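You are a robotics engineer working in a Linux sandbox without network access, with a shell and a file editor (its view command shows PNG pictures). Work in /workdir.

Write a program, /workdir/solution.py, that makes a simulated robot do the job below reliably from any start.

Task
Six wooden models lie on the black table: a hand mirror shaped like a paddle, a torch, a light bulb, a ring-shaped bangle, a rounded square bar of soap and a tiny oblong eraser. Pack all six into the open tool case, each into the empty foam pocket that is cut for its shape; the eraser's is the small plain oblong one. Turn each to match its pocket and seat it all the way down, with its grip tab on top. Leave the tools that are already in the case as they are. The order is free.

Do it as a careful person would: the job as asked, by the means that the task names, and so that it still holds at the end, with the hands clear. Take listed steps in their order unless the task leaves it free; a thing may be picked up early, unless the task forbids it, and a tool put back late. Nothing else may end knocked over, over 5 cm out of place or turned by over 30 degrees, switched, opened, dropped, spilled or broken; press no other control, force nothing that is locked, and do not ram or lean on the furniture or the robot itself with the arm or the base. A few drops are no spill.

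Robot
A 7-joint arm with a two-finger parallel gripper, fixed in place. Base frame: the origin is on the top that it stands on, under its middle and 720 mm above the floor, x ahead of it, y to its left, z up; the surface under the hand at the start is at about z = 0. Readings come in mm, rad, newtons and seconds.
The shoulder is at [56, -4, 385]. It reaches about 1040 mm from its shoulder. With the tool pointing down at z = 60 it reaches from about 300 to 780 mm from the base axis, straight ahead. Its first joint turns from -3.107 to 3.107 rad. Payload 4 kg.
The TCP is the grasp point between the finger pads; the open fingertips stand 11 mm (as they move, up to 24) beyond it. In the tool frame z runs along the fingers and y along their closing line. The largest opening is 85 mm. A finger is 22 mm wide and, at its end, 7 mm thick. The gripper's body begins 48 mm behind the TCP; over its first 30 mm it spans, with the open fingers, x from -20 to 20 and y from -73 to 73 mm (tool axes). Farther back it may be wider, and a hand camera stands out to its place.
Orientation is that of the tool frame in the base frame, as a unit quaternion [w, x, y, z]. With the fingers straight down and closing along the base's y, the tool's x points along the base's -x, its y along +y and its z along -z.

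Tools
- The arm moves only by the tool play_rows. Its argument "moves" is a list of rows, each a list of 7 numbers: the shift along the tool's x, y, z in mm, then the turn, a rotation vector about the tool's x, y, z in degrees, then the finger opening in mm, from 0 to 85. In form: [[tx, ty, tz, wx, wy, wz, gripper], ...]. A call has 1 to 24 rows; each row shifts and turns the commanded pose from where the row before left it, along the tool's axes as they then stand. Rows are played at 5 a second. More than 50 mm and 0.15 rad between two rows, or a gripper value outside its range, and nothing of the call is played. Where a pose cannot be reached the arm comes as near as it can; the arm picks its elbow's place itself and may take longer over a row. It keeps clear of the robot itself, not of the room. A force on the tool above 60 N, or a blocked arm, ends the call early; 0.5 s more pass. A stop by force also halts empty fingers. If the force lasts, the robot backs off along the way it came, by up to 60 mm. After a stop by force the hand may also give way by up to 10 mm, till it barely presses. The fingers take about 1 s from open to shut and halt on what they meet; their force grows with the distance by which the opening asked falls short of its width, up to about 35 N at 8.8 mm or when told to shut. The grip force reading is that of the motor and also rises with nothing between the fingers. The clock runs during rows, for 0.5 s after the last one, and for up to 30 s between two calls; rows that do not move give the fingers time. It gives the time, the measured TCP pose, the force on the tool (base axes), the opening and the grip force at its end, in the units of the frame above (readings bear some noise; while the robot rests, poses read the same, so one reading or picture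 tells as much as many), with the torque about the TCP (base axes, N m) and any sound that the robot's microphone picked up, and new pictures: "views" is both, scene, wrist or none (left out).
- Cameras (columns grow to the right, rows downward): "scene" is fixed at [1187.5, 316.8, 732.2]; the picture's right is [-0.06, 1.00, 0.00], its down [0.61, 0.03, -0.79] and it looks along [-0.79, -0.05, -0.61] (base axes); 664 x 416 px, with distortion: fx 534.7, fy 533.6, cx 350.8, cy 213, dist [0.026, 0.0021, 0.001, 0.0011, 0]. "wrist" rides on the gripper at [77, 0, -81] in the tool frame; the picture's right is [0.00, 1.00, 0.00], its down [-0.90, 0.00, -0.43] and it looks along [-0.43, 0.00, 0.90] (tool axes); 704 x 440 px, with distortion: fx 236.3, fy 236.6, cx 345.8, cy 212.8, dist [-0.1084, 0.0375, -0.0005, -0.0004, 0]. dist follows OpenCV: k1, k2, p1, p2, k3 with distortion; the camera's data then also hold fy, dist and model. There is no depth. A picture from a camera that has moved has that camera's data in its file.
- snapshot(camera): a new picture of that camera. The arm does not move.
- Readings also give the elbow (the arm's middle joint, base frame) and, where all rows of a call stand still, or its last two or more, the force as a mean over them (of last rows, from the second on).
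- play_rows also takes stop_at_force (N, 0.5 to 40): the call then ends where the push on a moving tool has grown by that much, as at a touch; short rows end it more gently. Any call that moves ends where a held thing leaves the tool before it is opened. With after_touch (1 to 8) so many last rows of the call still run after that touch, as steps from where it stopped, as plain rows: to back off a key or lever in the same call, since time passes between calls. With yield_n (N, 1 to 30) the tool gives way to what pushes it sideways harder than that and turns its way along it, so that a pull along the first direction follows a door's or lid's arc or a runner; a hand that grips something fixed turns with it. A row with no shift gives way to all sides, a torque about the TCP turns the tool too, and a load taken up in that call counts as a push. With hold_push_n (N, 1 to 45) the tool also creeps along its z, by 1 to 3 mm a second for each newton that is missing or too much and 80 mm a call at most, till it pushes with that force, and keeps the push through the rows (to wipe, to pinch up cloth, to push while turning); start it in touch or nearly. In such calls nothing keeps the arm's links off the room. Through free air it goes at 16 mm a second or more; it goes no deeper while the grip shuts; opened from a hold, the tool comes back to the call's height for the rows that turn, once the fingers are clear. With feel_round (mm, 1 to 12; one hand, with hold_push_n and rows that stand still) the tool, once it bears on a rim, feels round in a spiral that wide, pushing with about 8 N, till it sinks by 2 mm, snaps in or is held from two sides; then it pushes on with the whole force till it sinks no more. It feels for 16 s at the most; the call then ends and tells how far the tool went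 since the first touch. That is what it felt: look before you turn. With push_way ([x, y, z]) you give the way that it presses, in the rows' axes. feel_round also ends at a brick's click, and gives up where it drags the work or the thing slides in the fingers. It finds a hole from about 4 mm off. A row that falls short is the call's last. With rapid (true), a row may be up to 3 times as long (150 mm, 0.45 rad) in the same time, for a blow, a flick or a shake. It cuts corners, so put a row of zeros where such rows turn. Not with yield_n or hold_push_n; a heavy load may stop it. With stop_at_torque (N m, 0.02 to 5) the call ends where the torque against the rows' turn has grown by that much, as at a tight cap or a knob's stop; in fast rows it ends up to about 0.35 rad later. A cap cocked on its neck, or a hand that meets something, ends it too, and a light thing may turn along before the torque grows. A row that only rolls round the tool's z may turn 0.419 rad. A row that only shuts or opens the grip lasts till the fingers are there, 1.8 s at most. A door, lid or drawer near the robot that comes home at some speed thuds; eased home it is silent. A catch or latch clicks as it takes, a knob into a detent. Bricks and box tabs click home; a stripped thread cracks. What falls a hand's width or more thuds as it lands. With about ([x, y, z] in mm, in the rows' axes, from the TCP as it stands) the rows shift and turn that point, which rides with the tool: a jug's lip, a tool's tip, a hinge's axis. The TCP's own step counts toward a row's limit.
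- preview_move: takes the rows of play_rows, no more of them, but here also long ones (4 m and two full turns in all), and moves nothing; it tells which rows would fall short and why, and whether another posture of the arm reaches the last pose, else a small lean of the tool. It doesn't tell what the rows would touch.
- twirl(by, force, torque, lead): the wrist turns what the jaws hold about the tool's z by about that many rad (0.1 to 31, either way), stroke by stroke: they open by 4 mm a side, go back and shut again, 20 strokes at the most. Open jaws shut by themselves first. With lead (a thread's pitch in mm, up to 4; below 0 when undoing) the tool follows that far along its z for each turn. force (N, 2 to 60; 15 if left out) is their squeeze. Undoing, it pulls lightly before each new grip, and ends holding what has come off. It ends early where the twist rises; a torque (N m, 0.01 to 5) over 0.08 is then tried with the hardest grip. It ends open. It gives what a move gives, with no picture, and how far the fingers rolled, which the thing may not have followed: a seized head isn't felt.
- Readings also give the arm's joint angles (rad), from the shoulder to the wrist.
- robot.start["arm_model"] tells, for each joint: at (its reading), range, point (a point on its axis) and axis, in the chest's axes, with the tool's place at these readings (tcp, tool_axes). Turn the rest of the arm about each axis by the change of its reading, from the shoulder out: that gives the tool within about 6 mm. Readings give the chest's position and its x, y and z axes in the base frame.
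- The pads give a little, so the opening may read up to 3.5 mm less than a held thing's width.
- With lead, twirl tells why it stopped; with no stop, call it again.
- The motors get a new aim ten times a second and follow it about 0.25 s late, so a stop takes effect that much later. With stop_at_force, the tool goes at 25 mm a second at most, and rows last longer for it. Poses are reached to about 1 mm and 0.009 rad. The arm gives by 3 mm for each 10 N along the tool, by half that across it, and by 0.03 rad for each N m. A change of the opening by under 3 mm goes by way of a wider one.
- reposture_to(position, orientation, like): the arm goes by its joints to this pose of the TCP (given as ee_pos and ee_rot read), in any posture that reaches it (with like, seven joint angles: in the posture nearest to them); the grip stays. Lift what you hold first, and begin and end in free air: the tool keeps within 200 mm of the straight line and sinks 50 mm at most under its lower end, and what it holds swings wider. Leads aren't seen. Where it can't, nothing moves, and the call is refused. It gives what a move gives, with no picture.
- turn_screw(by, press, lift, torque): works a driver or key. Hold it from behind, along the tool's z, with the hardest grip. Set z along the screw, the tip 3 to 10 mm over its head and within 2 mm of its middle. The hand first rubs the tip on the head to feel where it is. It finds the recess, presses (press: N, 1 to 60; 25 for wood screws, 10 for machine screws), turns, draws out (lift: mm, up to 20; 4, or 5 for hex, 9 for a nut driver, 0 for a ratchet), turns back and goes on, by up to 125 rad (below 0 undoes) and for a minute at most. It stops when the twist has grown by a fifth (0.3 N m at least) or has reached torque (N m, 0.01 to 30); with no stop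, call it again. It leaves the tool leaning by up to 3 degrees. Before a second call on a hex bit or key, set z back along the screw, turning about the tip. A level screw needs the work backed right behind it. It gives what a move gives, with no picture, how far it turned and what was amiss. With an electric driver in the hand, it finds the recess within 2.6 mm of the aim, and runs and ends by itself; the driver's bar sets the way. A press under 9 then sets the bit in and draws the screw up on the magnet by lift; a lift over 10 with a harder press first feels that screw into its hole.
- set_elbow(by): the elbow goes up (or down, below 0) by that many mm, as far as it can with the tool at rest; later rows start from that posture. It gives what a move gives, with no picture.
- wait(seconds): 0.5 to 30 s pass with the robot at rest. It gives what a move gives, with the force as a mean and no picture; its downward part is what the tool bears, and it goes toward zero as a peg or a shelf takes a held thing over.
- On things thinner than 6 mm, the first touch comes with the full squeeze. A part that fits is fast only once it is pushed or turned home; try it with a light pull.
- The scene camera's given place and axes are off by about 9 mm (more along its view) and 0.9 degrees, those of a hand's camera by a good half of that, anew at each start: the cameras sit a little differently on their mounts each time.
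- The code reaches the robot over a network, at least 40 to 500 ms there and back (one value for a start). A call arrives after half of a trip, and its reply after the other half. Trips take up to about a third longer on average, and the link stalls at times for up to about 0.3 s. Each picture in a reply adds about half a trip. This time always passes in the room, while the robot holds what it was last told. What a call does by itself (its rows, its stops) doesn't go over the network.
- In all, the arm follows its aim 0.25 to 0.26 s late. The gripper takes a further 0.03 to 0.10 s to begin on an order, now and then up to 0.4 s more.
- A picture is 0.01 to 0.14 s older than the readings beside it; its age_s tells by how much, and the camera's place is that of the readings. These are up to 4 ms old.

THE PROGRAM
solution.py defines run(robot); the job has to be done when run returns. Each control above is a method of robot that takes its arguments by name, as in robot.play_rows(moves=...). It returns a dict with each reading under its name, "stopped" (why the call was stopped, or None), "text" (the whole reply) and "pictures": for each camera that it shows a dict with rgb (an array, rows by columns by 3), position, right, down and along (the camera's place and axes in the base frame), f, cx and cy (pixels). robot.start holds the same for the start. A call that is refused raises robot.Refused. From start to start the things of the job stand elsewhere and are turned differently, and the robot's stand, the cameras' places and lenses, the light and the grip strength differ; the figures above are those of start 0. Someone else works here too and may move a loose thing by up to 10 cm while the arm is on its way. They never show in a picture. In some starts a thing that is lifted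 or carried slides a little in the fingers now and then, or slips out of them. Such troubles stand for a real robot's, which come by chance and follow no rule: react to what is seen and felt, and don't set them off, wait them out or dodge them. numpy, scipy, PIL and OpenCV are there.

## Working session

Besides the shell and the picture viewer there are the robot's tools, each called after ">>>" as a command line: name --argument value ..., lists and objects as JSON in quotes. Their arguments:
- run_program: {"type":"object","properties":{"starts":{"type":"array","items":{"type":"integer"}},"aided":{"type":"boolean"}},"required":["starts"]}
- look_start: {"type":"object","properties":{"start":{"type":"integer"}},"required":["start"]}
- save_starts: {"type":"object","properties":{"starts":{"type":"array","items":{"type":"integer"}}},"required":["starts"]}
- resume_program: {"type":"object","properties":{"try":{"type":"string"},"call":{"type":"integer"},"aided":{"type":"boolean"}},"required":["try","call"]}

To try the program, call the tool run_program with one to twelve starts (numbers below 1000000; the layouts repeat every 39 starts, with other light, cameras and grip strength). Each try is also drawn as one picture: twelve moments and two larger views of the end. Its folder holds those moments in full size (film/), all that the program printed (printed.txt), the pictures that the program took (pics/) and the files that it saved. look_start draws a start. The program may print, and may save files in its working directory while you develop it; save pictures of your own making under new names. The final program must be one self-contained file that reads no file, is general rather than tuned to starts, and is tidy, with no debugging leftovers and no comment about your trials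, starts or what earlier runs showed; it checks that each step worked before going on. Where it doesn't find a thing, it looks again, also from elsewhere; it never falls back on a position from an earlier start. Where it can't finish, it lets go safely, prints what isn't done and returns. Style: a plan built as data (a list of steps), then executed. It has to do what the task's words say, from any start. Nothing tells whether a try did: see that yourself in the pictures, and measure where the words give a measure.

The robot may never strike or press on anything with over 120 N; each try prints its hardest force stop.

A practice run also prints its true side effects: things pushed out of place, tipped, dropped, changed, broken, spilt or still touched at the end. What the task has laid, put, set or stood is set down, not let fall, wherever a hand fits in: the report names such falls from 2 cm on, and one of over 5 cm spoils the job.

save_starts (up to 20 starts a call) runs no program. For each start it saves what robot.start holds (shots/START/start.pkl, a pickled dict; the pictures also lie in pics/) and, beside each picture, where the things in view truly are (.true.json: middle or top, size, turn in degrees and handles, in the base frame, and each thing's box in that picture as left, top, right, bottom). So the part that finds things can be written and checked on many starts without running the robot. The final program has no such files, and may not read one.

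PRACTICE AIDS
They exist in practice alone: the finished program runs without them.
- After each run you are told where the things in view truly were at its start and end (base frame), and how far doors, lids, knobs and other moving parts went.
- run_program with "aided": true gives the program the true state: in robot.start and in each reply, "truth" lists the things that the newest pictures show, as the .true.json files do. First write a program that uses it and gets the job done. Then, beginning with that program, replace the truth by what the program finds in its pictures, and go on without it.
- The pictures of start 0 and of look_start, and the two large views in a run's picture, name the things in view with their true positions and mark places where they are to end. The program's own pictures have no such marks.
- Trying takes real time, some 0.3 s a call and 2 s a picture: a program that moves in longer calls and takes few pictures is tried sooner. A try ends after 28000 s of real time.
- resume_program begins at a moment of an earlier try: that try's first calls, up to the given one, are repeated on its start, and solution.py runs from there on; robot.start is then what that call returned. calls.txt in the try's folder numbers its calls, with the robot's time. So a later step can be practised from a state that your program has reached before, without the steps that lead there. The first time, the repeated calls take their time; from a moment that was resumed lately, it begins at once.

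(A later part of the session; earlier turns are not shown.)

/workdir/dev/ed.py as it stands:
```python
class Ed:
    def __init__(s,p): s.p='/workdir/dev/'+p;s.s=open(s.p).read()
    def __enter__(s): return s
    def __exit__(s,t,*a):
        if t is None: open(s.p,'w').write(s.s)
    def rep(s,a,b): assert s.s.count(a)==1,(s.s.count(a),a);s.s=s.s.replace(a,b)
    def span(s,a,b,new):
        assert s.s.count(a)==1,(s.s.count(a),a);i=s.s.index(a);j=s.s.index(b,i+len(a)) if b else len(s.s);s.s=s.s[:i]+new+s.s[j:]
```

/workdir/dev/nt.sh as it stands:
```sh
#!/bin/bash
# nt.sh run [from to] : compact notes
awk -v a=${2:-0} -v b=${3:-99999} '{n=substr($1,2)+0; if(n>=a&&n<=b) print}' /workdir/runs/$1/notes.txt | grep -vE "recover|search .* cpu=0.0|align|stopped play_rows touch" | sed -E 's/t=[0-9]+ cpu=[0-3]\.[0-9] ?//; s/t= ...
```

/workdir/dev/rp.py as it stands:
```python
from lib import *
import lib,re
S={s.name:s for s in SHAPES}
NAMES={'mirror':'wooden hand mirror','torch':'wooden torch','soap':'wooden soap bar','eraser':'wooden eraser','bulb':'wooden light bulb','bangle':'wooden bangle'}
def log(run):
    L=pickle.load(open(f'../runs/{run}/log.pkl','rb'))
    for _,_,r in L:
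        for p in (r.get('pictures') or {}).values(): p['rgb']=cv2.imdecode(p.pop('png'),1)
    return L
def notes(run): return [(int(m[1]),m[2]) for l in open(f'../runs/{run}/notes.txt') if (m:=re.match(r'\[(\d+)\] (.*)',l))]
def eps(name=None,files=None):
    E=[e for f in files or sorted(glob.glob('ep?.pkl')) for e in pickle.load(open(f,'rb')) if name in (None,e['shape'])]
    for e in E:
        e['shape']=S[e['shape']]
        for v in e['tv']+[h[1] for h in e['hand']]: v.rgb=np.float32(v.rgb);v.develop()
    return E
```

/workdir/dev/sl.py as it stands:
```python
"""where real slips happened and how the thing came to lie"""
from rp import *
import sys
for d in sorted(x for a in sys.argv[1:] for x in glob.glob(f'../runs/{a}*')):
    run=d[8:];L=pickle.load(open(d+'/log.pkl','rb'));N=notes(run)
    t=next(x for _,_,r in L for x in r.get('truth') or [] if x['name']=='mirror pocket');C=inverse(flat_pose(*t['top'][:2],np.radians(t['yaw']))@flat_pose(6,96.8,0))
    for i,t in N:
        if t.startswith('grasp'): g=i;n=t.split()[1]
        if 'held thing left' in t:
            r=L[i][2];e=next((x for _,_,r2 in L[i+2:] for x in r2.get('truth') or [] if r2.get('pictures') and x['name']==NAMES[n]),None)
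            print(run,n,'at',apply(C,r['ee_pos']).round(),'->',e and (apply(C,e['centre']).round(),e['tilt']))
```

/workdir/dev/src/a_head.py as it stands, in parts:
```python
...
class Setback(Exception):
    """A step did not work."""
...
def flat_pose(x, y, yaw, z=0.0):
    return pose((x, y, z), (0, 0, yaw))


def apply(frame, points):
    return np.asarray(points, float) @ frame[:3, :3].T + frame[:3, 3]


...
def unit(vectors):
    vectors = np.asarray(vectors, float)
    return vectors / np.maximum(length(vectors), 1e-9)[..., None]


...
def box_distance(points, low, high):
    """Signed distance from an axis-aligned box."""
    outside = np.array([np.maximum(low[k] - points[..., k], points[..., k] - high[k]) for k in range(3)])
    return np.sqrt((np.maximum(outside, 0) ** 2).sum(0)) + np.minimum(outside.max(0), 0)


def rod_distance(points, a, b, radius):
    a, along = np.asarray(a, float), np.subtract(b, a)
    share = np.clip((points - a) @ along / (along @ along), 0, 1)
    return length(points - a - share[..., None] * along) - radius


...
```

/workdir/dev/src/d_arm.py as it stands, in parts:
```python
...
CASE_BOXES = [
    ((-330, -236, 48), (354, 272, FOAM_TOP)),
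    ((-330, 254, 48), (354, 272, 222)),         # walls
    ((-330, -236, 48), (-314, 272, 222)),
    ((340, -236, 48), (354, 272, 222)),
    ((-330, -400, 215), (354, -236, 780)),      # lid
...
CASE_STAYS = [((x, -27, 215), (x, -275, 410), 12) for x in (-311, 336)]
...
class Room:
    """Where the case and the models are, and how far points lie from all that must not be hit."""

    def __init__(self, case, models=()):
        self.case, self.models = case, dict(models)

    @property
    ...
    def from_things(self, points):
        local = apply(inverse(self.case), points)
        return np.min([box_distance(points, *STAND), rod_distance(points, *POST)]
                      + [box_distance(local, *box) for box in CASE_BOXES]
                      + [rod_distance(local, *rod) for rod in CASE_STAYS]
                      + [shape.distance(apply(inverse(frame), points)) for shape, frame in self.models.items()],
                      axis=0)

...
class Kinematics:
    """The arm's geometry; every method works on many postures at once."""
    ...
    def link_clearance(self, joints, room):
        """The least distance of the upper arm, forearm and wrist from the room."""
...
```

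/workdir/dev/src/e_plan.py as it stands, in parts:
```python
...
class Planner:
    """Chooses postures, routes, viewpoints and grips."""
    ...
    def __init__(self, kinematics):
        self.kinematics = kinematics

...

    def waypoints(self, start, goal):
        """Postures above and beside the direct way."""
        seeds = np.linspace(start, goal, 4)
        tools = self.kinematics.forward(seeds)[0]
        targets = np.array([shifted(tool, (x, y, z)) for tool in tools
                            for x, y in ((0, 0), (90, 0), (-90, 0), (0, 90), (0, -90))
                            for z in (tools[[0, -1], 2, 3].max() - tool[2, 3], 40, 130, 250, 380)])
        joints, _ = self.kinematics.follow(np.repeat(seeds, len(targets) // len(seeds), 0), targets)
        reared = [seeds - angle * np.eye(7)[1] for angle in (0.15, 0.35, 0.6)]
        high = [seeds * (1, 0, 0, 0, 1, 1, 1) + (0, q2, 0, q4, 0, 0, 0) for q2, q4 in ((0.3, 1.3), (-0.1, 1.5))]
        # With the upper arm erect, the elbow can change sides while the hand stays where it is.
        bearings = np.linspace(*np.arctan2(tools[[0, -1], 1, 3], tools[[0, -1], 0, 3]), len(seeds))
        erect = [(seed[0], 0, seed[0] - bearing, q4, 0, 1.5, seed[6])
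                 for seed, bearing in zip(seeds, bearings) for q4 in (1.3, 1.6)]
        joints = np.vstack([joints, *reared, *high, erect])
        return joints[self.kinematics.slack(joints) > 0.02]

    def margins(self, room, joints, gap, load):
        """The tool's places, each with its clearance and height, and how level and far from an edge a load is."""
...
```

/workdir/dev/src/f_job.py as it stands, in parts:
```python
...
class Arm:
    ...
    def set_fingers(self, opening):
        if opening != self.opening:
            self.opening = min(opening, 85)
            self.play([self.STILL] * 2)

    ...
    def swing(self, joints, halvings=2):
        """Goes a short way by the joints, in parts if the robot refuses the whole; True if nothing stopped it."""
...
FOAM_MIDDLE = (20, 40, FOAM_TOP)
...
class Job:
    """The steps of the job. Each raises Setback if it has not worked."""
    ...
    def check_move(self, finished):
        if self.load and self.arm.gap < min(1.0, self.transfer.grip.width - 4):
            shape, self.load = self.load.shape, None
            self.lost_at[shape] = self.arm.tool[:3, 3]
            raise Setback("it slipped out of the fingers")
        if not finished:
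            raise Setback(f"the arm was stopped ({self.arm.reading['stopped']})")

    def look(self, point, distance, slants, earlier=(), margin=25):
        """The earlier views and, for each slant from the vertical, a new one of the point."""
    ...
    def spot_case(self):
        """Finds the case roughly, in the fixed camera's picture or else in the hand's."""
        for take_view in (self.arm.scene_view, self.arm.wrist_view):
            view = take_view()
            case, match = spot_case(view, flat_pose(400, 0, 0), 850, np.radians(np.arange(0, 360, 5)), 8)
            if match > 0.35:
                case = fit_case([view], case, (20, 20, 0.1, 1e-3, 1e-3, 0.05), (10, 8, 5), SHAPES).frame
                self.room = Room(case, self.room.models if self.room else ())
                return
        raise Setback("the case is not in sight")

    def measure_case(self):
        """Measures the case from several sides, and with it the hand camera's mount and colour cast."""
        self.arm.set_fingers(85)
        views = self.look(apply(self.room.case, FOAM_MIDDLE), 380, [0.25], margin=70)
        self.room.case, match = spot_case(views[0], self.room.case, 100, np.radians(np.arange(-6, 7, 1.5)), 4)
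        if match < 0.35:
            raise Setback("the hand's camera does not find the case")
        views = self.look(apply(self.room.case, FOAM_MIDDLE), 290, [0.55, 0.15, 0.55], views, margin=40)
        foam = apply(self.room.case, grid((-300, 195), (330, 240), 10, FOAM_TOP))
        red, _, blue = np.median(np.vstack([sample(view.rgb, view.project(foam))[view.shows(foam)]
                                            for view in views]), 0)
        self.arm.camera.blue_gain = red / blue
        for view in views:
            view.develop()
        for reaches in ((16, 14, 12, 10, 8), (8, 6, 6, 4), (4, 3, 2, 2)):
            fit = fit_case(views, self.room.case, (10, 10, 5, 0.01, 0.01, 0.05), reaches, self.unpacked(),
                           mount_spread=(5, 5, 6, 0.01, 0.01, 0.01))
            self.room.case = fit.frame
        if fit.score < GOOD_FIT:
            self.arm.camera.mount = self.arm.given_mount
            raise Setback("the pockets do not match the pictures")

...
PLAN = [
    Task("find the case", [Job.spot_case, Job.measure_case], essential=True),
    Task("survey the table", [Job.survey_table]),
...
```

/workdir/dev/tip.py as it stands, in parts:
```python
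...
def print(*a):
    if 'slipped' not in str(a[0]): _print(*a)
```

>>> run_program --starts '[51,49,59,52,54,55,57,58,60,65]' --aided true

```text
start 51: the program ran to its end; ended at 671 s after 264 calls; force stops 0; side effects: none; picture: runs/014_start51/film.png
truly, at the start (base frame, mm): wooden hand mirror middle [626.0, 340.0, 18.0], turned 109.0 degrees; mirror pocket top [494.0, -47.0, 189.0], turned 0.0 degrees; wooden bangle middle [269.0, 661.0, 16.0], turned -127.0 degrees; bangle pocket top [486.0, 48.0, 191.0], turned 60.0 degrees; wooden eraser middle [171.0, 796.0, 16.0], turned -157.0 degrees; eraser pocket top [404.0, 3.0, 193.0], turned -90.0 degrees; wooden soap bar middle [388.0, 761.0, 20.0], turned -100.0 degrees; soap pocket top [580.0, 49.0, 185.0], turned -90.0 degrees; wooden light bulb middle [274.0, 543.0, 38.0], turned 100.0 degrees; wooden torch middle [519.0, 632.0, 29.0], turned -55.0 degrees; torch pocket top [642.0, 206.0, 173.0], turned 180.0 degrees; wooden screwdriver middle [376.0, 205.0, 205.0], turned 180.0 degrees; large wooden spanner middle [388.0, 132.0, 211.0], turned 1.0 degrees; near case latch middle [333.0, 326.0, 168.0], turned to 176.0 degrees (shut 0.0, open 176.0); wooden perfume bottle middle [307.0, -4.0, 209.0], turned 92.0 degrees; perfume bottle cap middle [307.0, -41.0, 197.0], turned 90.0 degrees
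truly, at the end (base frame, mm): wooden hand mirror middle [493.0, -46.0, 207.0], turned 0.0 degrees; mirror pocket top [494.0, -47.0, 189.0], turned 0.0 degrees; wooden bangle middle [486.0, 48.0, 207.0], turned 59.0 degrees; bangle pocket top [486.0, 48.0, 191.0], turned 60.0 degrees; wooden eraser middle [404.0, 3.0, 208.0], turned -90.0 degrees; eraser pocket top [404.0, 3.0, 193.0], turned -90.0 degrees; wooden soap bar middle [580.0, 50.0, 204.0], turned 90.0 degrees; soap pocket top [580.0, 49.0, 185.0], turned -90.0 degrees; wooden light bulb middle [573.0, 128.0, 203.0], turned -128.0 degrees; bulb pocket top [571.0, 129.0, 165.0], turned -128.0 degrees; wooden torch middle [642.0, 206.0, 201.0], turned -180.0 degrees; torch pocket top [642.0, 206.0, 173.0], turned 180.0 degrees; wooden screwdriver middle [376.0, 205.0, 205.0], turned 180.0 degrees; large wooden spanner middle [388.0, 132.0, 211.0], turned 1.0 degrees; near case latch middle [333.0, 326.0, 168.0], turned to 176.0 degrees (shut 0.0, open 176.0); far case latch middle [693.0, 326.0, 168.0], turned to 176.0 degrees (shut 0.0, open 176.0)
truly, parts that move: near case latch turns from 0 (shut) to 176 (open) degrees: 176 at the start, 176 to 176 on the way, 176 at the end; tool case lid turns from 0 (shut) to 94 (open) degrees: 93.9 at the start, 93.9 to 93.9 on the way, 93.9 at the end; far case latch turns from 0 (shut) to 176 (open) degrees: 176 at the start, 176 to 176 on the way, 176 at the end; near stay arm turns from -4 (shut) to 175 (open) degrees: -0 at the start, -0 to -0 on the way, -0 at the end
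All six models are in their pockets.

start 49: the program ran to its end; ended at 823 s after 303 calls; force stops 0; side effects: none; picture: runs/014_start49/film.png
truly, at the start (base frame, mm): wooden hand mirror middle [603.0, -687.0, 18.0], turned 9.0 degrees; mirror pocket top [54.0, -494.0, 189.0], turned -90.0 degrees; wooden bangle middle [502.0, 80.0, 16.0], turned 159.0 degrees; bangle pocket top [148.0, -486.0, 191.0], turned -30.0 degrees; wooden eraser middle [791.0, -351.0, 16.0], turned -80.0 degrees; eraser pocket top [103.0, -404.0, 193.0], turned 180.0 degrees; wooden soap bar middle [884.0, -303.0, 20.0], turned 31.0 degrees; soap pocket top [149.0, -580.0, 185.0], turned 180.0 degrees; wooden light bulb middle [542.0, -288.0, 38.0], turned -68.0 degrees; bulb pocket top [229.0, -571.0, 165.0], turned 142.0 degrees; wooden torch middle [825.0, -530.0, 29.0], turned 165.0 degrees; torch pocket top [306.0, -642.0, 173.0], turned 90.0 degrees; near stay link middle [-66.0, -192.0, 357.0], turned to -0.0 degrees (shut 0.0, open 178.0); perfume bottle cap middle [59.0, -307.0, 197.0], turned 0.0 degrees; wooden perfume bottle middle [96.0, -307.0, 209.0], turned 2.0 degrees; near stay arm middle [56.0, -188.0, 262.0], turned to -0.0 degrees (shut -4.0, open 175.0)
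truly, at the end (base frame, mm): wooden hand mirror middle [53.0, -494.0, 207.0], turned -90.0 degrees; mirror pocket top [54.0, -494.0, 189.0], turned -90.0 degrees; wooden bangle middle [148.0, -485.0, 207.0], turned -30.0 degrees; bangle pocket top [148.0, -486.0, 191.0], turned -30.0 degrees; wooden eraser middle [103.0, -403.0, 208.0], turned 0.0 degrees; eraser pocket top [103.0, -404.0, 193.0], turned -180.0 degrees; wooden soap bar middle [149.0, -580.0, 204.0], turned 0.0 degrees; soap pocket top [149.0, -580.0, 185.0], turned -180.0 degrees; wooden light bulb middle [228.0, -573.0, 203.0], turned 142.0 degrees; bulb pocket top [229.0, -571.0, 165.0], turned 142.0 degrees; wooden torch middle [305.0, -643.0, 201.0], turned 91.0 degrees; torch pocket top [306.0, -642.0, 173.0], turned 90.0 degrees; wooden screwdriver middle [305.0, -376.0, 205.0], turned 90.0 degrees; large wooden spanner middle [232.0, -388.0, 211.0], turned -89.0 degrees; near case latch middle [426.0, -333.0, 168.0], turned to 176.0 degrees (shut 0.0, open 176.0); wooden perfume bottle middle [96.0, -307.0, 209.0], turned 2.0 degrees
truly, parts that move: near stay link turns from 0 (shut) to 178 (open) degrees: -0 at the start, -0 to -0 on the way, -0 at the end; near stay arm turns from -4 (shut) to 175 (open) degrees: -0 at the start, -0 to -0 on the way, -0 at the end; near case latch turns from 0 (shut) to 176 (open) degrees: 176 at the start, 176 to 176 on the way, 176 at the end; far case latch turns from 0 (shut) to 176 (open) degrees: 176 at the start, 176 to 176 on the way, 176 at the end; far stay arm turns from -4 (shut) to 175 (open) degrees: -0 at the start, -0 to -0 on the way, -0 at the end
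pack the torch: it slipped out of the fingers
pack the bangle: the fingers shut to 0 mm instead of 7 mm
All six models are in their pockets.

start 59: the program ran to its end; ended at 575 s after 236 calls; force stops 0; side effects: none; picture: runs/014_start59/film.png
truly, at the start (base frame, mm): wooden hand mirror middle [554.0, 341.0, 18.0], turned 160.0 degrees; mirror pocket top [503.0, -99.0, 198.0], turned 0.0 degrees; wooden bangle middle [-3.0, 530.0, 16.0], turned -81.0 degrees; bangle pocket top [494.0, -5.0, 200.0], turned 60.0 degrees; wooden eraser middle [238.0, 697.0, 16.0], turned 24.0 degrees; eraser pocket top [412.0, -49.0, 199.0], turned -90.0 degrees; wooden soap bar middle [376.0, 738.0, 20.0], turned 88.0 degrees; soap pocket top [588.0, -3.0, 197.0], turned -90.0 degrees; wooden light bulb middle [316.0, 438.0, 38.0], turned 53.0 degrees; bulb pocket top [580.0, 77.0, 176.0], turned -128.0 degrees; wooden torch middle [524.0, 730.0, 29.0], turned -8.0 degrees; torch pocket top [650.0, 154.0, 186.0], turned -180.0 degrees; wooden screwdriver middle [384.0, 152.0, 211.0], turned 180.0 degrees; large wooden spanner middle [396.0, 79.0, 217.0], turned 1.0 degrees; far case latch middle [701.0, 274.0, 184.0], turned to 176.0 degrees (shut 0.0, open 176.0); near case latch middle [340.0, 273.0, 173.0], turned to 176.0 degrees (shut 0.0, open 176.0)
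truly, at the end (base frame, mm): wooden hand mirror middle [503.0, -99.0, 216.0], turned 1.0 degrees; mirror pocket top [503.0, -99.0, 198.0], turned 0.0 degrees; wooden bangle middle [495.0, -4.0, 216.0], turned 60.0 degrees; bangle pocket top [494.0, -5.0, 200.0], turned 60.0 degrees; wooden eraser middle [413.0, -49.0, 215.0], turned 90.0 degrees; eraser pocket top [412.0, -49.0, 199.0], turned -90.0 degrees; wooden soap bar middle [587.0, -2.0, 216.0], turned -90.0 degrees; soap pocket top [588.0, -3.0, 197.0], turned -90.0 degrees; wooden light bulb middle [580.0, 76.0, 215.0], turned -128.0 degrees; bulb pocket top [580.0, 77.0, 176.0], turned -128.0 degrees; wooden torch middle [650.0, 155.0, 215.0], turned -180.0 degrees; torch pocket top [650.0, 154.0, 186.0], turned -180.0 degrees; wooden screwdriver middle [384.0, 152.0, 211.0], turned 180.0 degrees; large wooden spanner middle [396.0, 79.0, 217.0], turned 1.0 degrees; near case latch middle [340.0, 273.0, 173.0], turned to 176.0 degrees (shut 0.0, open 176.0); far case latch middle [701.0, 274.0, 184.0], turned to 176.0 degrees (shut 0.0, open 176.0)
truly, parts that move: far case latch turns from 0 (shut) to 176 (open) degrees: 176 at the start, 176 to 176 on the way, 176 at the end; near case latch turns from 0 (shut) to 176 (open) degrees: 176 at the start, 176 to 176 on the way, 176 at the end
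All six models are in their pockets.

start 52: the program ran to its end; ended at 792 s after 363 calls; force stops 0; side effects: none; picture: runs/014_start52/film.png
truly, at the start (base frame, mm): wooden hand mirror middle [667.0, 348.0, 18.0], turned -45.0 degrees; mirror pocket top [494.0, -96.0, 189.0], turned 0.0 degrees; wooden bangle middle [18.0, 467.0, 16.0], turned 146.0 degrees; bangle pocket top [486.0, -2.0, 191.0], turned 60.0 degrees; wooden eraser middle [273.0, 470.0, 16.0], turned 164.0 degrees; eraser pocket top [404.0, -47.0, 193.0], turned -90.0 degrees; wooden soap bar middle [334.0, 609.0, 20.0], turned -89.0 degrees; soap pocket top [580.0, -1.0, 185.0], turned -90.0 degrees; wooden light bulb middle [292.0, 396.0, 38.0], turned 9.0 degrees; bulb pocket top [571.0, 79.0, 165.0], turned -128.0 degrees; wooden torch middle [677.0, 662.0, 29.0], turned -118.0 degrees; torch pocket top [642.0, 156.0, 173.0], turned 180.0 degrees; near case latch middle [333.0, 276.0, 168.0], turned to 176.0 degrees (shut 0.0, open 176.0); wooden screwdriver middle [376.0, 155.0, 205.0], turned 180.0 degrees; large wooden spanner middle [388.0, 82.0, 211.0], turned 1.0 degrees
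truly, at the end (base frame, mm): wooden hand mirror middle [494.0, -97.0, 207.0], turned 0.0 degrees; mirror pocket top [494.0, -96.0, 189.0], turned 0.0 degrees; wooden bangle middle [486.0, -2.0, 207.0], turned 60.0 degrees; bangle pocket top [486.0, -2.0, 191.0], turned 60.0 degrees; wooden eraser middle [404.0, -47.0, 208.0], turned 90.0 degrees; eraser pocket top [404.0, -47.0, 193.0], turned -90.0 degrees; wooden soap bar middle [578.0, -1.0, 204.0], turned -180.0 degrees; soap pocket top [580.0, -1.0, 185.0], turned -90.0 degrees; wooden light bulb middle [573.0, 78.0, 203.0], turned -128.0 degrees; bulb pocket top [571.0, 79.0, 165.0], turned -128.0 degrees; wooden torch middle [643.0, 156.0, 201.0], turned 180.0 degrees; torch pocket top [642.0, 156.0, 173.0], turned 180.0 degrees; wooden screwdriver middle [376.0, 155.0, 205.0], turned 180.0 degrees; near case latch middle [333.0, 276.0, 168.0], turned to 176.0 degrees (shut 0.0, open 176.0); large wooden spanner middle [388.0, 82.0, 211.0], turned 1.0 degrees; wooden perfume bottle middle [307.0, -54.0, 209.0], turned 92.0 degrees
truly, parts that move: near case latch turns from 0 (shut) to 176 (open) degrees: 176 at the start, 176 to 176 on the way, 176 at the end; far case latch turns from 0 (shut) to 176 (open) degrees: 176 at the start, 176 to 176 on the way, 176 at the end
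pack the mirror: it slipped out of the fingers
pack the mirror: it slipped out of the fingers
pack the soap: it slipped out of the fingers
All six models are in their pockets.

start 54: the program ran to its end; ended at 839 s after 332 calls; force stops 0; side effects: none; picture: runs/014_start54/film.png
truly, at the start (base frame, mm): wooden hand mirror middle [429.0, 458.0, 18.0], turned 51.0 degrees; mirror pocket top [807.0, -107.0, 189.0], turned 45.0 degrees; wooden bangle middle [278.0, -228.0, 16.0], turned -40.0 degrees; bangle pocket top [734.0, -46.0, 191.0], turned 105.0 degrees; wooden eraser middle [27.0, 242.0, 16.0], turned -99.0 degrees; eraser pocket top [708.0, -136.0, 193.0], turned -45.0 degrees; wooden soap bar middle [126.0, 315.0, 20.0], turned 82.0 degrees; soap pocket top [800.0, 21.0, 185.0], turned -45.0 degrees; wooden light bulb middle [280.0, 127.0, 38.0], turned -139.0 degrees; wooden torch middle [212.0, 520.0, 29.0], turned 127.0 degrees; near stay arm middle [588.0, -322.0, 262.0], turned to -0.0 degrees (shut -4.0, open 175.0); wooden perfume bottle middle [644.0, -210.0, 209.0], turned 137.0 degrees; large wooden spanner middle [605.0, -57.0, 211.0], turned 46.0 degrees; perfume bottle cap middle [670.0, -236.0, 197.0], turned 135.0 degrees; wooden screwdriver middle [545.0, -13.0, 205.0], turned -135.0 degrees; near case latch middle [429.0, 42.0, 168.0], turned to 176.0 degrees (shut 0.0, open 176.0)
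truly, at the end (base frame, mm): wooden hand mirror middle [807.0, -108.0, 207.0], turned 45.0 degrees; mirror pocket top [807.0, -107.0, 189.0], turned 45.0 degrees; wooden bangle middle [734.0, -45.0, 207.0], turned 105.0 degrees; bangle pocket top [734.0, -46.0, 191.0], turned 105.0 degrees; wooden eraser middle [708.0, -136.0, 208.0], turned -45.0 degrees; eraser pocket top [708.0, -136.0, 193.0], turned -45.0 degrees; wooden soap bar middle [800.0, 20.0, 204.0], turned 135.0 degrees; soap pocket top [800.0, 21.0, 185.0], turned -45.0 degrees; wooden light bulb middle [739.0, 71.0, 203.0], turned -83.0 degrees; bulb pocket top [737.0, 71.0, 165.0], turned -83.0 degrees; wooden torch middle [733.0, 175.0, 201.0], turned -135.0 degrees; torch pocket top [733.0, 175.0, 173.0], turned -135.0 degrees; wooden screwdriver middle [545.0, -13.0, 205.0], turned -135.0 degrees; near case latch middle [429.0, 42.0, 168.0], turned to 176.0 degrees (shut 0.0, open 176.0); far case latch middle [684.0, 297.0, 168.0], turned to 176.0 degrees (shut 0.0, open 176.0); large wooden spanner middle [605.0, -57.0, 211.0], turned 46.0 degrees
truly, parts that move: near stay arm turns from -4 (shut) to 175 (open) degrees: -0 at the start, -0 to -0 on the way, -0 at the end; near case latch turns from 0 (shut) to 176 (open) degrees: 176 at the start, 176 to 176 on the way, 176 at the end; far case latch turns from 0 (shut) to 176 (open) degrees: 176 at the start, 176 to 176 on the way, 176 at the end; red sunglasses left temple turns from 88 (shut) to 0 (open) degrees: -0 at the start, -0 to -0 on the way, -0 at the end; red sunglasses right temple turns from 88 (shut) to 0 (open) degrees: 0 at the start, 0 to 0 on the way, 0 at the end; far stay arm turns from -4 (shut) to 175 (open) degrees: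 -0 at the start, -0 to -0 on the way, -0 at the end; near stay link turns from 0 (shut) to 178 (open) degrees: -0 at the start, -0 to -0 on the way, -0 at the end
pack the mirror: it slipped out of the fingers
pack the soap: it slipped out of the fingers
pack the eraser: it slipped out of the fingers
All six models are in their pockets.

start 55: the program ran to its end; ended at 595 s after 269 calls; force stops 0; side effects: none; picture: runs/014_start55/film.png
truly, at the start (base frame, mm): wooden hand mirror middle [708.0, 501.0, 18.0], turned 15.0 degrees; mirror pocket top [494.0, 3.0, 189.0], turned 0.0 degrees; wooden bangle middle [98.0, 375.0, 16.0], turned 66.0 degrees; bangle pocket top [486.0, 98.0, 191.0], turned 60.0 degrees; wooden eraser middle [189.0, 662.0, 16.0], turned -22.0 degrees; eraser pocket top [404.0, 53.0, 193.0], turned -90.0 degrees; wooden soap bar middle [246.0, 851.0, 20.0], turned 159.0 degrees; soap pocket top [580.0, 99.0, 185.0], turned -90.0 degrees; wooden light bulb middle [390.0, 523.0, 38.0], turned -32.0 degrees; bulb pocket top [571.0, 179.0, 165.0], turned -128.0 degrees; wooden torch middle [623.0, 742.0, 29.0], turned -50.0 degrees; torch pocket top [642.0, 256.0, 173.0], turned 180.0 degrees; tool case lid middle [513.0, -229.0, 477.0], turned to 93.9 degrees (shut 0.0, open 94.0); near stay link middle [192.0, -116.0, 357.0], turned to -0.0 degrees (shut 0.0, open 178.0); near stay arm middle [188.0, 6.0, 262.0], turned to -0.0 degrees (shut -4.0, open 175.0); perfume bottle cap middle [307.0, 9.0, 197.0], turned 90.0 degrees
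truly, at the end (base frame, mm): wooden hand mirror middle [494.0, 3.0, 207.0], turned 0.0 degrees; mirror pocket top [494.0, 3.0, 189.0], turned 0.0 degrees; wooden bangle middle [486.0, 98.0, 207.0], turned 60.0 degrees; bangle pocket top [486.0, 98.0, 191.0], turned 60.0 degrees; wooden eraser middle [405.0, 53.0, 208.0], turned -90.0 degrees; eraser pocket top [404.0, 53.0, 193.0], turned -90.0 degrees; wooden soap bar middle [581.0, 99.0, 204.0], turned 0.0 degrees; soap pocket top [580.0, 99.0, 185.0], turned -90.0 degrees; wooden light bulb middle [572.0, 178.0, 203.0], turned -128.0 degrees; bulb pocket top [571.0, 179.0, 165.0], turned -128.0 degrees; wooden torch middle [641.0, 256.0, 201.0], turned 180.0 degrees; torch pocket top [642.0, 256.0, 173.0], turned -180.0 degrees; large wooden spanner middle [388.0, 182.0, 211.0], turned 1.0 degrees; wooden screwdriver middle [376.0, 255.0, 205.0], turned -180.0 degrees; wooden perfume bottle middle [307.0, 46.0, 209.0], turned 92.0 degrees; perfume bottle cap middle [307.0, 9.0, 197.0], turned 90.0 degrees
truly, parts that move: tool case lid turns from 0 (shut) to 94 (open) degrees: 93.9 at the start, 93.9 to 93.9 on the way, 93.9 at the end; near stay link turns from 0 (shut) to 178 (open) degrees: -0 at the start, -0 to -0 on the way, -0 at the end; near stay arm turns from -4 (shut) to 175 (open) degrees: -0 at the start, -0 to -0 on the way, -0 at the end; far case latch turns from 0 (shut) to 176 (open) degrees: 176 at the start, 176 to 176 on the way, 176 at the end; near case latch turns from 0 (shut) to 176 (open) degrees: 176 at the start, 176 to 176 on the way, 176 at the end; red sunglasses left temple turns from 88 (shut) to 0 (open) degrees: -0 at the start, -0 to -0 on the way, -0 at the end; red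 sunglasses right temple turns from 88 (shut) to 0 (open) degrees: 0 at the start, 0 to 0 on the way, 0 at the end; far stay arm turns from -4 (shut) to 175 (open) degrees: -0 at the start, -0 to -0 on the way, -0 at the end
find the case: the arm was stopped (the arm was blocked (upper arm on something outside); the commanded pose is now the measured one)
All six models are in their pockets.

start 57: the program ran to its end; ended at 649 s after 285 calls; force stops 0; side effects: none; picture: runs/014_start57/film.png
truly, at the start (base frame, mm): wooden hand mirror middle [534.0, 231.0, 18.0], turned 63.0 degrees; mirror pocket top [494.0, -146.0, 189.0], turned 0.0 degrees; wooden bangle middle [111.0, 409.0, 16.0], turned -95.0 degrees; bangle pocket top [486.0, -52.0, 191.0], turned 60.0 degrees; wooden eraser middle [277.0, 476.0, 16.0], turned -39.0 degrees; eraser pocket top [404.0, -97.0, 193.0], turned -90.0 degrees; wooden soap bar middle [279.0, 590.0, 20.0], turned -30.0 degrees; soap pocket top [580.0, -51.0, 185.0], turned -90.0 degrees; wooden light bulb middle [258.0, 302.0, 38.0], turned -8.0 degrees; bulb pocket top [571.0, 29.0, 165.0], turned -128.0 degrees; wooden torch middle [573.0, 541.0, 29.0], turned 128.0 degrees; torch pocket top [642.0, 106.0, 173.0], turned 180.0 degrees; tool case lid middle [513.0, -379.0, 477.0], turned to 93.9 degrees (shut 0.0, open 94.0); perfume bottle cap middle [307.0, -141.0, 197.0], turned 90.0 degrees; wooden perfume bottle middle [307.0, -104.0, 209.0], turned 92.0 degrees; large wooden spanner middle [388.0, 32.0, 211.0], turned 1.0 degrees
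truly, at the end (base frame, mm): wooden hand mirror middle [493.0, -147.0, 207.0], turned 0.0 degrees; mirror pocket top [494.0, -146.0, 189.0], turned 0.0 degrees; wooden bangle middle [486.0, -52.0, 207.0], turned 61.0 degrees; bangle pocket top [486.0, -52.0, 191.0], turned 60.0 degrees; wooden eraser middle [404.0, -96.0, 208.0], turned -90.0 degrees; eraser pocket top [404.0, -97.0, 193.0], turned -90.0 degrees; wooden soap bar middle [580.0, -50.0, 204.0], turned -90.0 degrees; soap pocket top [580.0, -51.0, 185.0], turned -90.0 degrees; wooden light bulb middle [572.0, 27.0, 203.0], turned -128.0 degrees; bulb pocket top [571.0, 29.0, 165.0], turned -128.0 degrees; wooden torch middle [643.0, 107.0, 201.0], turned -180.0 degrees; torch pocket top [642.0, 106.0, 173.0], turned 180.0 degrees; wooden screwdriver middle [376.0, 105.0, 205.0], turned 180.0 degrees; large wooden spanner middle [388.0, 32.0, 211.0], turned 1.0 degrees; near case latch middle [333.0, 226.0, 168.0], turned to 176.0 degrees (shut 0.0, open 176.0); far case latch middle [693.0, 226.0, 168.0], turned to 176.0 degrees (shut 0.0, open 176.0)
truly, parts that move: tool case lid turns from 0 (shut) to 94 (open) degrees: 93.9 at the start, 93.9 to 93.9 on the way, 93.9 at the end; near case latch turns from 0 (shut) to 176 (open) degrees: 176 at the start, 176 to 176 on the way, 176 at the end; far case latch turns from 0 (shut) to 176 (open) degrees: 176 at the start, 176 to 176 on the way, 176 at the end; near stay arm turns from -4 (shut) to 175 (open) degrees: -0 at the start, -0 to -0 on the way, -0 at the end
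pack the mirror: it slipped out of the fingers
pack the bangle: it slipped out of the fingers
All six models are in their pockets.

start 58: the program ran to its end; ended at 850 s after 316 calls; force stops 0; side effects: none; picture: runs/014_start58/film.png
truly, at the start (base frame, mm): wooden hand mirror middle [379.0, 330.0, 18.0], turned -82.0 degrees; mirror pocket top [877.0, -178.0, 189.0], turned 45.0 degrees; wooden bangle middle [186.0, -230.0, 16.0], turned 62.0 degrees; bangle pocket top [805.0, -117.0, 191.0], turned 105.0 degrees; wooden eraser middle [204.0, 227.0, 16.0], turned 143.0 degrees; eraser pocket top [778.0, -206.0, 193.0], turned -45.0 degrees; wooden soap bar middle [453.0, 111.0, 20.0], turned -58.0 degrees; soap pocket top [870.0, -49.0, 185.0], turned -45.0 degrees; wooden light bulb middle [402.0, 19.0, 38.0], turned -130.0 degrees; wooden torch middle [535.0, 480.0, 29.0], turned -84.0 degrees; torch pocket top [803.0, 105.0, 173.0], turned -135.0 degrees; near case latch middle [500.0, -29.0, 168.0], turned to 176.0 degrees (shut 0.0, open 176.0); far case latch middle [755.0, 226.0, 168.0], turned to 176.0 degrees (shut 0.0, open 176.0); wooden screwdriver middle [616.0, -84.0, 205.0], turned -135.0 degrees
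truly, at the end (base frame, mm): wooden hand mirror middle [877.0, -178.0, 207.0], turned 45.0 degrees; mirror pocket top [877.0, -178.0, 189.0], turned 45.0 degrees; wooden bangle middle [805.0, -116.0, 207.0], turned 105.0 degrees; bangle pocket top [805.0, -117.0, 191.0], turned 105.0 degrees; wooden eraser middle [778.0, -207.0, 208.0], turned -45.0 degrees; eraser pocket top [778.0, -206.0, 193.0], turned -45.0 degrees; wooden soap bar middle [869.0, -49.0, 204.0], turned -45.0 degrees; soap pocket top [870.0, -49.0, 185.0], turned -45.0 degrees; wooden light bulb middle [808.0, 0.0, 203.0], turned -82.0 degrees; bulb pocket top [807.0, 1.0, 165.0], turned -83.0 degrees; wooden torch middle [805.0, 105.0, 201.0], turned -135.0 degrees; torch pocket top [803.0, 105.0, 173.0], turned -135.0 degrees; wooden screwdriver middle [616.0, -84.0, 205.0], turned -135.0 degrees; near case latch middle [500.0, -29.0, 168.0], turned to 176.0 degrees (shut 0.0, open 176.0); large wooden spanner middle [676.0, -127.0, 211.0], turned 46.0 degrees; wooden perfume bottle middle [714.0, -280.0, 209.0], turned 137.0 degrees
truly, parts that move: near case latch turns from 0 (shut) to 176 (open) degrees: 176 at the start, 176 to 176 on the way, 176 at the end; far case latch turns from 0 (shut) to 176 (open) degrees: 176 at the start, 176 to 176 on the way, 176 at the end; near stay arm turns from -4 (shut) to 175 (open) degrees: -0 at the start, -0 to -0 on the way, -0 at the end; red sunglasses left temple turns from 88 (shut) to 0 (open) degrees: -0 at the start, -0 to -0 on the way, -0 at the end; near stay link turns from 0 (shut) to 178 (open) degrees: -0 at the start, -0 to -0 on the way, -0 at the end
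All six models are in their pockets.

start 60: the program ran to its end; ended at 703 s after 292 calls; force stops 0; side effects: none; picture: runs/014_start60/film.png
truly, at the start (base frame, mm): wooden hand mirror middle [655.0, 430.0, 18.0], turned -121.0 degrees; mirror pocket top [494.0, -47.0, 189.0], turned 0.0 degrees; wooden bangle middle [101.0, 488.0, 16.0], turned -20.0 degrees; bangle pocket top [486.0, 48.0, 191.0], turned 60.0 degrees; wooden eraser middle [359.0, 557.0, 16.0], turned -17.0 degrees; eraser pocket top [404.0, 3.0, 193.0], turned -90.0 degrees; wooden soap bar middle [298.0, 660.0, 20.0], turned -151.0 degrees; soap pocket top [580.0, 49.0, 185.0], turned -90.0 degrees; wooden light bulb middle [324.0, 395.0, 38.0], turned -91.0 degrees; bulb pocket top [571.0, 129.0, 165.0], turned -128.0 degrees; wooden torch middle [629.0, 680.0, 29.0], turned -7.0 degrees; torch pocket top [642.0, 206.0, 173.0], turned 180.0 degrees; near case latch middle [333.0, 326.0, 168.0], turned to 176.0 degrees (shut 0.0, open 176.0); wooden screwdriver middle [376.0, 205.0, 205.0], turned 180.0 degrees
truly, at the end (base frame, mm): wooden hand mirror middle [493.0, -47.0, 207.0], turned 0.0 degrees; mirror pocket top [494.0, -47.0, 189.0], turned 0.0 degrees; wooden bangle middle [486.0, 49.0, 207.0], turned 60.0 degrees; bangle pocket top [486.0, 48.0, 191.0], turned 60.0 degrees; wooden eraser middle [404.0, 3.0, 208.0], turned -90.0 degrees; eraser pocket top [404.0, 3.0, 193.0], turned -90.0 degrees; wooden soap bar middle [580.0, 49.0, 204.0], turned 90.0 degrees; soap pocket top [580.0, 49.0, 185.0], turned -90.0 degrees; wooden light bulb middle [572.0, 127.0, 203.0], turned -128.0 degrees; bulb pocket top [571.0, 129.0, 165.0], turned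 -128.0 degrees; wooden torch middle [643.0, 205.0, 201.0], turned -180.0 degrees; torch pocket top [642.0, 206.0, 173.0], turned 180.0 degrees; wooden screwdriver middle [376.0, 205.0, 205.0], turned 180.0 degrees; large wooden spanner middle [388.0, 132.0, 211.0], turned 1.0 degrees; near case latch middle [333.0, 326.0, 168.0], turned to 176.0 degrees (shut 0.0, open 176.0); far case latch middle [693.0, 326.0, 168.0], turned to 176.0 degrees (shut 0.0, open 176.0)
truly, parts that move: near case latch turns from 0 (shut) to 176 (open) degrees: 176 at the start, 176 to 176 on the way, 176 at the end; far case latch turns from 0 (shut) to 176 (open) degrees: 176 at the start, 176 to 176 on the way, 176 at the end; far stay arm turns from -4 (shut) to 175 (open) degrees: -0 at the start, -0 to -0 on the way, -0 at the end; near stay arm turns from -4 (shut) to 175 (open) degrees: -0 at the start, -0 to -0 on the way, -0 at the end
pack the torch: it slipped out of the fingers
All six models are in their pockets.

start 65: the program ran to its end; ended at 735 s after 295 calls; force stops 0; side effects: none; picture: runs/014_start65/film.png
truly, at the start (base frame, mm): wooden hand mirror middle [435.0, -575.0, 18.0], turned 17.0 degrees; mirror pocket top [53.0, -494.0, 189.0], turned -90.0 degrees; wooden bangle middle [626.0, 70.0, 16.0], turned 74.0 degrees; bangle pocket top [148.0, -486.0, 191.0], turned -30.0 degrees; wooden eraser middle [882.0, -180.0, 16.0], turned -103.0 degrees; eraser pocket top [103.0, -404.0, 193.0], turned 180.0 degrees; wooden soap bar middle [774.0, -319.0, 20.0], turned 71.0 degrees; soap pocket top [149.0, -580.0, 185.0], turned 180.0 degrees; wooden light bulb middle [542.0, -278.0, 38.0], turned 28.0 degrees; bulb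 pocket top [229.0, -571.0, 165.0], turned 142.0 degrees; wooden torch middle [732.0, -519.0, 29.0], turned -167.0 degrees; torch pocket top [305.0, -642.0, 173.0], turned 90.0 degrees; near case latch middle [426.0, -333.0, 168.0], turned to 176.0 degrees (shut 0.0, open 176.0); wooden screwdriver middle [305.0, -376.0, 205.0], turned 90.0 degrees; large wooden spanner middle [232.0, -388.0, 211.0], turned -89.0 degrees; near stay arm middle [56.0, -188.0, 262.0], turned to -0.0 degrees (shut -4.0, open 175.0)
truly, at the end (base frame, mm): wooden hand mirror middle [53.0, -493.0, 207.0], turned -90.0 degrees; mirror pocket top [53.0, -494.0, 189.0], turned -90.0 degrees; wooden bangle middle [148.0, -487.0, 207.0], turned -30.0 degrees; bangle pocket top [148.0, -486.0, 191.0], turned -30.0 degrees; wooden eraser middle [103.0, -403.0, 208.0], turned 0.0 degrees; eraser pocket top [103.0, -404.0, 193.0], turned 180.0 degrees; wooden soap bar middle [148.0, -581.0, 204.0], turned -90.0 degrees; soap pocket top [149.0, -580.0, 185.0], turned 180.0 degrees; wooden light bulb middle [228.0, -573.0, 203.0], turned 142.0 degrees; bulb pocket top [229.0, -571.0, 165.0], turned 142.0 degrees; wooden torch middle [304.0, -642.0, 201.0], turned 90.0 degrees; torch pocket top [305.0, -642.0, 173.0], turned 90.0 degrees; wooden screwdriver middle [305.0, -376.0, 205.0], turned 90.0 degrees; large wooden spanner middle [232.0, -388.0, 211.0], turned -89.0 degrees; near case latch middle [426.0, -333.0, 168.0], turned to 176.0 degrees (shut 0.0, open 176.0); far case latch middle [426.0, -693.0, 168.0], turned to 176.0 degrees (shut 0.0, open 176.0)
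truly, parts that move: near case latch turns from 0 (shut) to 176 (open) degrees: 176 at the start, 176 to 176 on the way, 176 at the end; near stay arm turns from -4 (shut) to 175 (open) degrees: -0 at the start, -0 to -0 on the way, -0 at the end; far case latch turns from 0 (shut) to 176 (open) degrees: 176 at the start, 176 to 176 on the way, 176 at the end
All six models are in their pockets.
```

```bash
cd /workdir/dev; export OMP_NUM_THREADS=1 OPENBLAS_NUM_THREADS=1; ./nt.sh 014_start55 0 25 | cut -c1-220; cat > t22.py <<'E'
from ep import *
L=log('014_start55');K=Kinematics(L[0][2]);P=Planner(K);room=Room(flat_pose(500,100,0))
for i in range(9):
    n,k,r=L[i]
    if 'joint angles' in r:
        q=np.array(r['joint angles']);print(i,n[:6],round(r['time_s'],1),np.round(r['ee_pos']),q,'like',np.round(k.get('like',[]),2),'elbow',np.round(r['elbow']),K.link_clearance(q[None],room).round())
    else: print(i,n,r.get('refused'))
E
python t22.py; cat o2.txt | grep -c .;  grep "\[" o2.txt | cut -c1-250; ls ../runs/014_start55/film ../runs/014_start55/pics | head -30 | tr '\n' ' '
```

```text
[1] spot_case  ([-26.9 1.8 0 0.1 0.2 -0] 'mount' [0 -0 0 -0 -0 0])
[2] stopped reposture_to the arm was blocked (upper arm on something outside); the commanded pose is now the measured one F [0 -0.5 -0.2] gap 85.3
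[2] QERR [-0.32 0.15 -0.32 0.05 0.08 0.05 0.08]
[2] SETBACK measure_case the arm was stopped (the arm was blocked (upper arm on something outside); the commanded pose is now the measured one)
[3] spot_case  ([-26.8 1.8 0 0.1 0.2 0] 'mount' [0 -0 0 -0 -0 0])
[21] measure_case  ([-0.2 0.2 0.3 0 0 -0.1] 'mount' [7.4 4.5 -5.3 0.4 -0.3 0.1])
0 start 0.0 [374. -39. 510.] [-1.26  0.51 -1.84  1.49  0.5   1.77  2.63] like [] elbow [ 109. -192.  756.] [-49.]
1 snapshot None
2 repost 4.6 [387. -16. 504.] [-1.11  0.43 -1.66  1.47  0.46  1.74  2.58] like [-0.79  0.28 -1.34  1.42  0.39  1.69  2.51] elbow [ 121. -157.  771.] [-47.]
3 snapshot None
4 repost 8.8 [379.   0. 527.] [-1.09  0.29 -1.67  1.47  0.48  1.76  2.56] like [-1.11  0.28 -1.66  1.47  0.46  1.74  2.58] elbow [ 104. -112.  786.] [1.]
5 repost 11.3 [428.  72. 500.] [-0.46  0.27 -0.99  1.37  0.31  1.65  2.43] like [-0.47  0.27 -1.    1.38  0.31  1.65  2.42] elbow [151. -54. 794.] [12.]
6 repost 13.7 [469. 154. 499.] [ 0.15  0.27 -0.36  1.27  0.17  1.56  2.25] like [ 0.16  0.26 -0.35  1.28  0.17  1.55  2.26] elbow [166.   8. 791.] [75.]
7 play_r 14.4 [468. 153. 498.] [ 0.15  0.27 -0.36  1.28  0.17  1.56  2.25] like [] elbow [168.  10. 788.] [75.]
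8 repost 17.5 [480. 140. 475.] [ 0.11  0.32 -0.28  1.27  0.06  1.55  1.59] like [ 0.1   0.32 -0.29  1.26  0.06  1.56  1.59] elbow [189.  10. 784.] [73.]
33
10 10 1 1 [mirror [ 571. -765.] c[265. 422.] y153 NOGRIP] 2 1 1 [mirror [ 571. -765.] c[265. 422.] y153 NOGRIP] FAIL
22 22 1 1 [mirror [ 662. -760.] c[260. 512.] y19 NOGRIP] 1 1 1 [mirror [ 662. -760.] c[260. 512.] y19 NOGRIP] FAIL
../runs/014_start55/film: 00_0s.png 01_18s.png 02_47s.png 03_71s.png 04_113s.png 05_144s.png 06_192s.png 07_239s.png 08_298s.png 09_375s.png 10_492s.png 11_595s.png  ../runs/014_start55/pics: 000_scene.json 000_scene.png 000_wrist.json 000_wrist.png 001_scene.json 001_scene.png 003_scene.json 003_scene.png 008_wrist.json 008_wrist.png 017_wrist.json 017_wrist.png 021_wrist.json 021_wrist.png 028_wrist.json 
```

```bash
cd /workdir/dev; export OMP_NUM_THREADS=1 OPENBLAS_NUM_THREADS=1; cat > e1.py <<'E'
from ed import Ed
with Ed('src/d_arm.py') as e:
    e.rep('''    def __init__(self, case, models=()):
        self.case, self.models = case, dict(models)
''','''    def __init__(self, case, models=(), doubt=0):
        self.case, self.models = case, dict(models)
        self.doubt = doubt      # how far the case may be from where it is thought to be
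''')
    e.rep('''                      + [box_distance(local, *box) for box in CASE_BOXES]
                      + [rod_distance(local, *rod) for rod in CASE_STAYS]
''','''                      + [box_distance(local, *box) - self.doubt for box in CASE_BOXES]
                      + [rod_distance(local, *rod) - self.doubt for rod in CASE_STAYS]
''')
with Ed('src/e_plan.py') as e:
    e.rep('''    def waypoints(self, start, goal):''','''    def way_out(self, room, joints):
        """A posture with room to spare, on the way along which the clearance grows fastest."""
        steps = 0.04 * unit(list(itertools.product(*[(0, 1, -1)] * 4, *[(0,)] * 3)))
        for _ in range(12):
            clearance = self.margins(room, joints + steps, 85, None)[1][:, 0]
            if clearance[0] < 25:
                joints = joints + steps[clearance.argmax()]
        return joints

    def waypoints(self, start, goal):''')
with Ed('src/f_job.py') as e:
    e.rep('''Room(case, self.room.models if self.room else ())
                return
        raise Setback("the case is not in sight")
''','''Room(case, doubt=30)
                return
        raise Setback("the case is not in sight")

    def free_arm(self):
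        """Draws the arm away from anything that it stands close to."""
        self.arm.set_fingers(85)
        self.check_move(self.arm.swing(self.planner.way_out(self.room, self.arm.joints)))
''')
    e.rep('''        self.arm.set_fingers(85)
        views = self.look(apply(self.room.case, FOAM_MIDDLE), 380, [0.25], margin=70)
        self.room.case, match = spot_case(views[0], self.room.case, 100, np.radians(np.arange(-6, 7, 1.5)), 4)
        if match < 0.35:
            raise Setback("the hand's camera does not find the case")
''','''        views = self.look(apply(self.room.case, FOAM_MIDDLE), 380, [0.25], margin=40)
        case, match = spot_case(views[0], self.room.case, 100, np.radians(np.arange(-6, 7, 1.5)), 4)
        if match < 0.35:
            raise Setback("the hand's camera does not find the case")
        self.room = Room(case)
''')
    e.rep('[Job.spot_case, Job.measure_case]','[Job.spot_case, Job.free_arm, Job.measure_case]')
E
python e1.py; python an.py 014 | cut -c1-420; python sl.py 014
```

```text
014_start49 62:stage torch w7 l50 >0 | 87:lies 117 | 87:stage torch w50 l71 >0 | 91:appr torch err [0.1, -1.4, 1.6] 111/117 | 225:SETB grasp the fingers shut to 0 mm ins
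014_start51 101:stage mirror w7 l-15 >0
014_start52 R31 | R32 | R33 | R35 | R37 | R38 | R40 | 80:stage torch w7 l45 >0 | 175:SLIP | 233:SLIP
014_start54 115:SLIP
014_start55 2:stop  the arm was blocked (upper arm on | 2:SETB measure_case the arm was stopped ( | 75:stage torch w50 l50 >0
014_start57 111:SLIP | 202:SLIP
014_start58 39:stage bulb w8 l20 >0 | 217:stage bangle w7 l20 >0
014_start59 
014_start60 69:stage torch w50 l45 >0 | 78:SLIP | 89:stage torch w50 l40 >0 | R99
014_start65 69:stage torch w50 l50 >0 | 128:stage mirror w7 l35 >0
014_start52 mirror at [-28. 428. 329.] -> (array([ 13., 458.,  18.]), 0)
014_start52 soap at [ 93. 260. 350.] -> (array([-73., 550.,  20.]), 0)
014_start54 mirror at [259. 307. 363.] -> (array([179., 494.,  18.]), 0)
014_start57 mirror at [-27. 472.  62.] -> (array([-47., 422.,  18.]), 0)
014_start57 bangle at [-140.  358.  281.] -> (array([-161.,  318.,   16.]), 0)
014_start60 torch at [115. 620. 109.] -> (array([120., 631.,  29.]), 0)
```

>>> save_starts --starts '[79,94,102,118,133,141,157,172,180,196,211,219,85,90,99,101,88,100,104,82]'

```text
shots/79: start.pkl, pics/000_scene.true.json, pics/000_wrist.true.json
shots/94: start.pkl, pics/000_scene.true.json, pics/000_wrist.true.json
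shots/102: start.pkl, pics/000_scene.true.json, pics/000_wrist.true.json
shots/118: start.pkl, pics/000_scene.true.json, pics/000_wrist.true.json
shots/133: start.pkl, pics/000_scene.true.json, pics/000_wrist.true.json
shots/141: start.pkl, pics/000_scene.true.json, pics/000_wrist.true.json
shots/157: start.pkl, pics/000_scene.true.json, pics/000_wrist.true.json
shots/172: start.pkl, pics/000_scene.true.json, pics/000_wrist.true.json
shots/180: start.pkl, pics/000_scene.true.json, pics/000_wrist.true.json
shots/196: start.pkl, pics/000_scene.true.json, pics/000_wrist.true.json
shots/211: start.pkl, pics/000_scene.true.json, pics/000_wrist.true.json
shots/219: start.pkl, pics/000_scene.true.json, pics/000_wrist.true.json
shots/85: start.pkl, pics/000_scene.true.json, pics/000_wrist.true.json
shots/90: start.pkl, pics/000_scene.true.json, pics/000_wrist.true.json
shots/99: start.pkl, pics/000_scene.true.json, pics/000_wrist.true.json
shots/101: start.pkl, pics/000_scene.true.json, pics/000_wrist.true.json
shots/88: start.pkl, pics/000_scene.true.json, pics/000_wrist.true.json
shots/100: start.pkl, pics/000_scene.true.json, pics/000_wrist.true.json
shots/104: start.pkl, pics/000_scene.true.json, pics/000_wrist.true.json
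shots/82: start.pkl, pics/000_scene.true.json, pics/000_wrist.true.json
```

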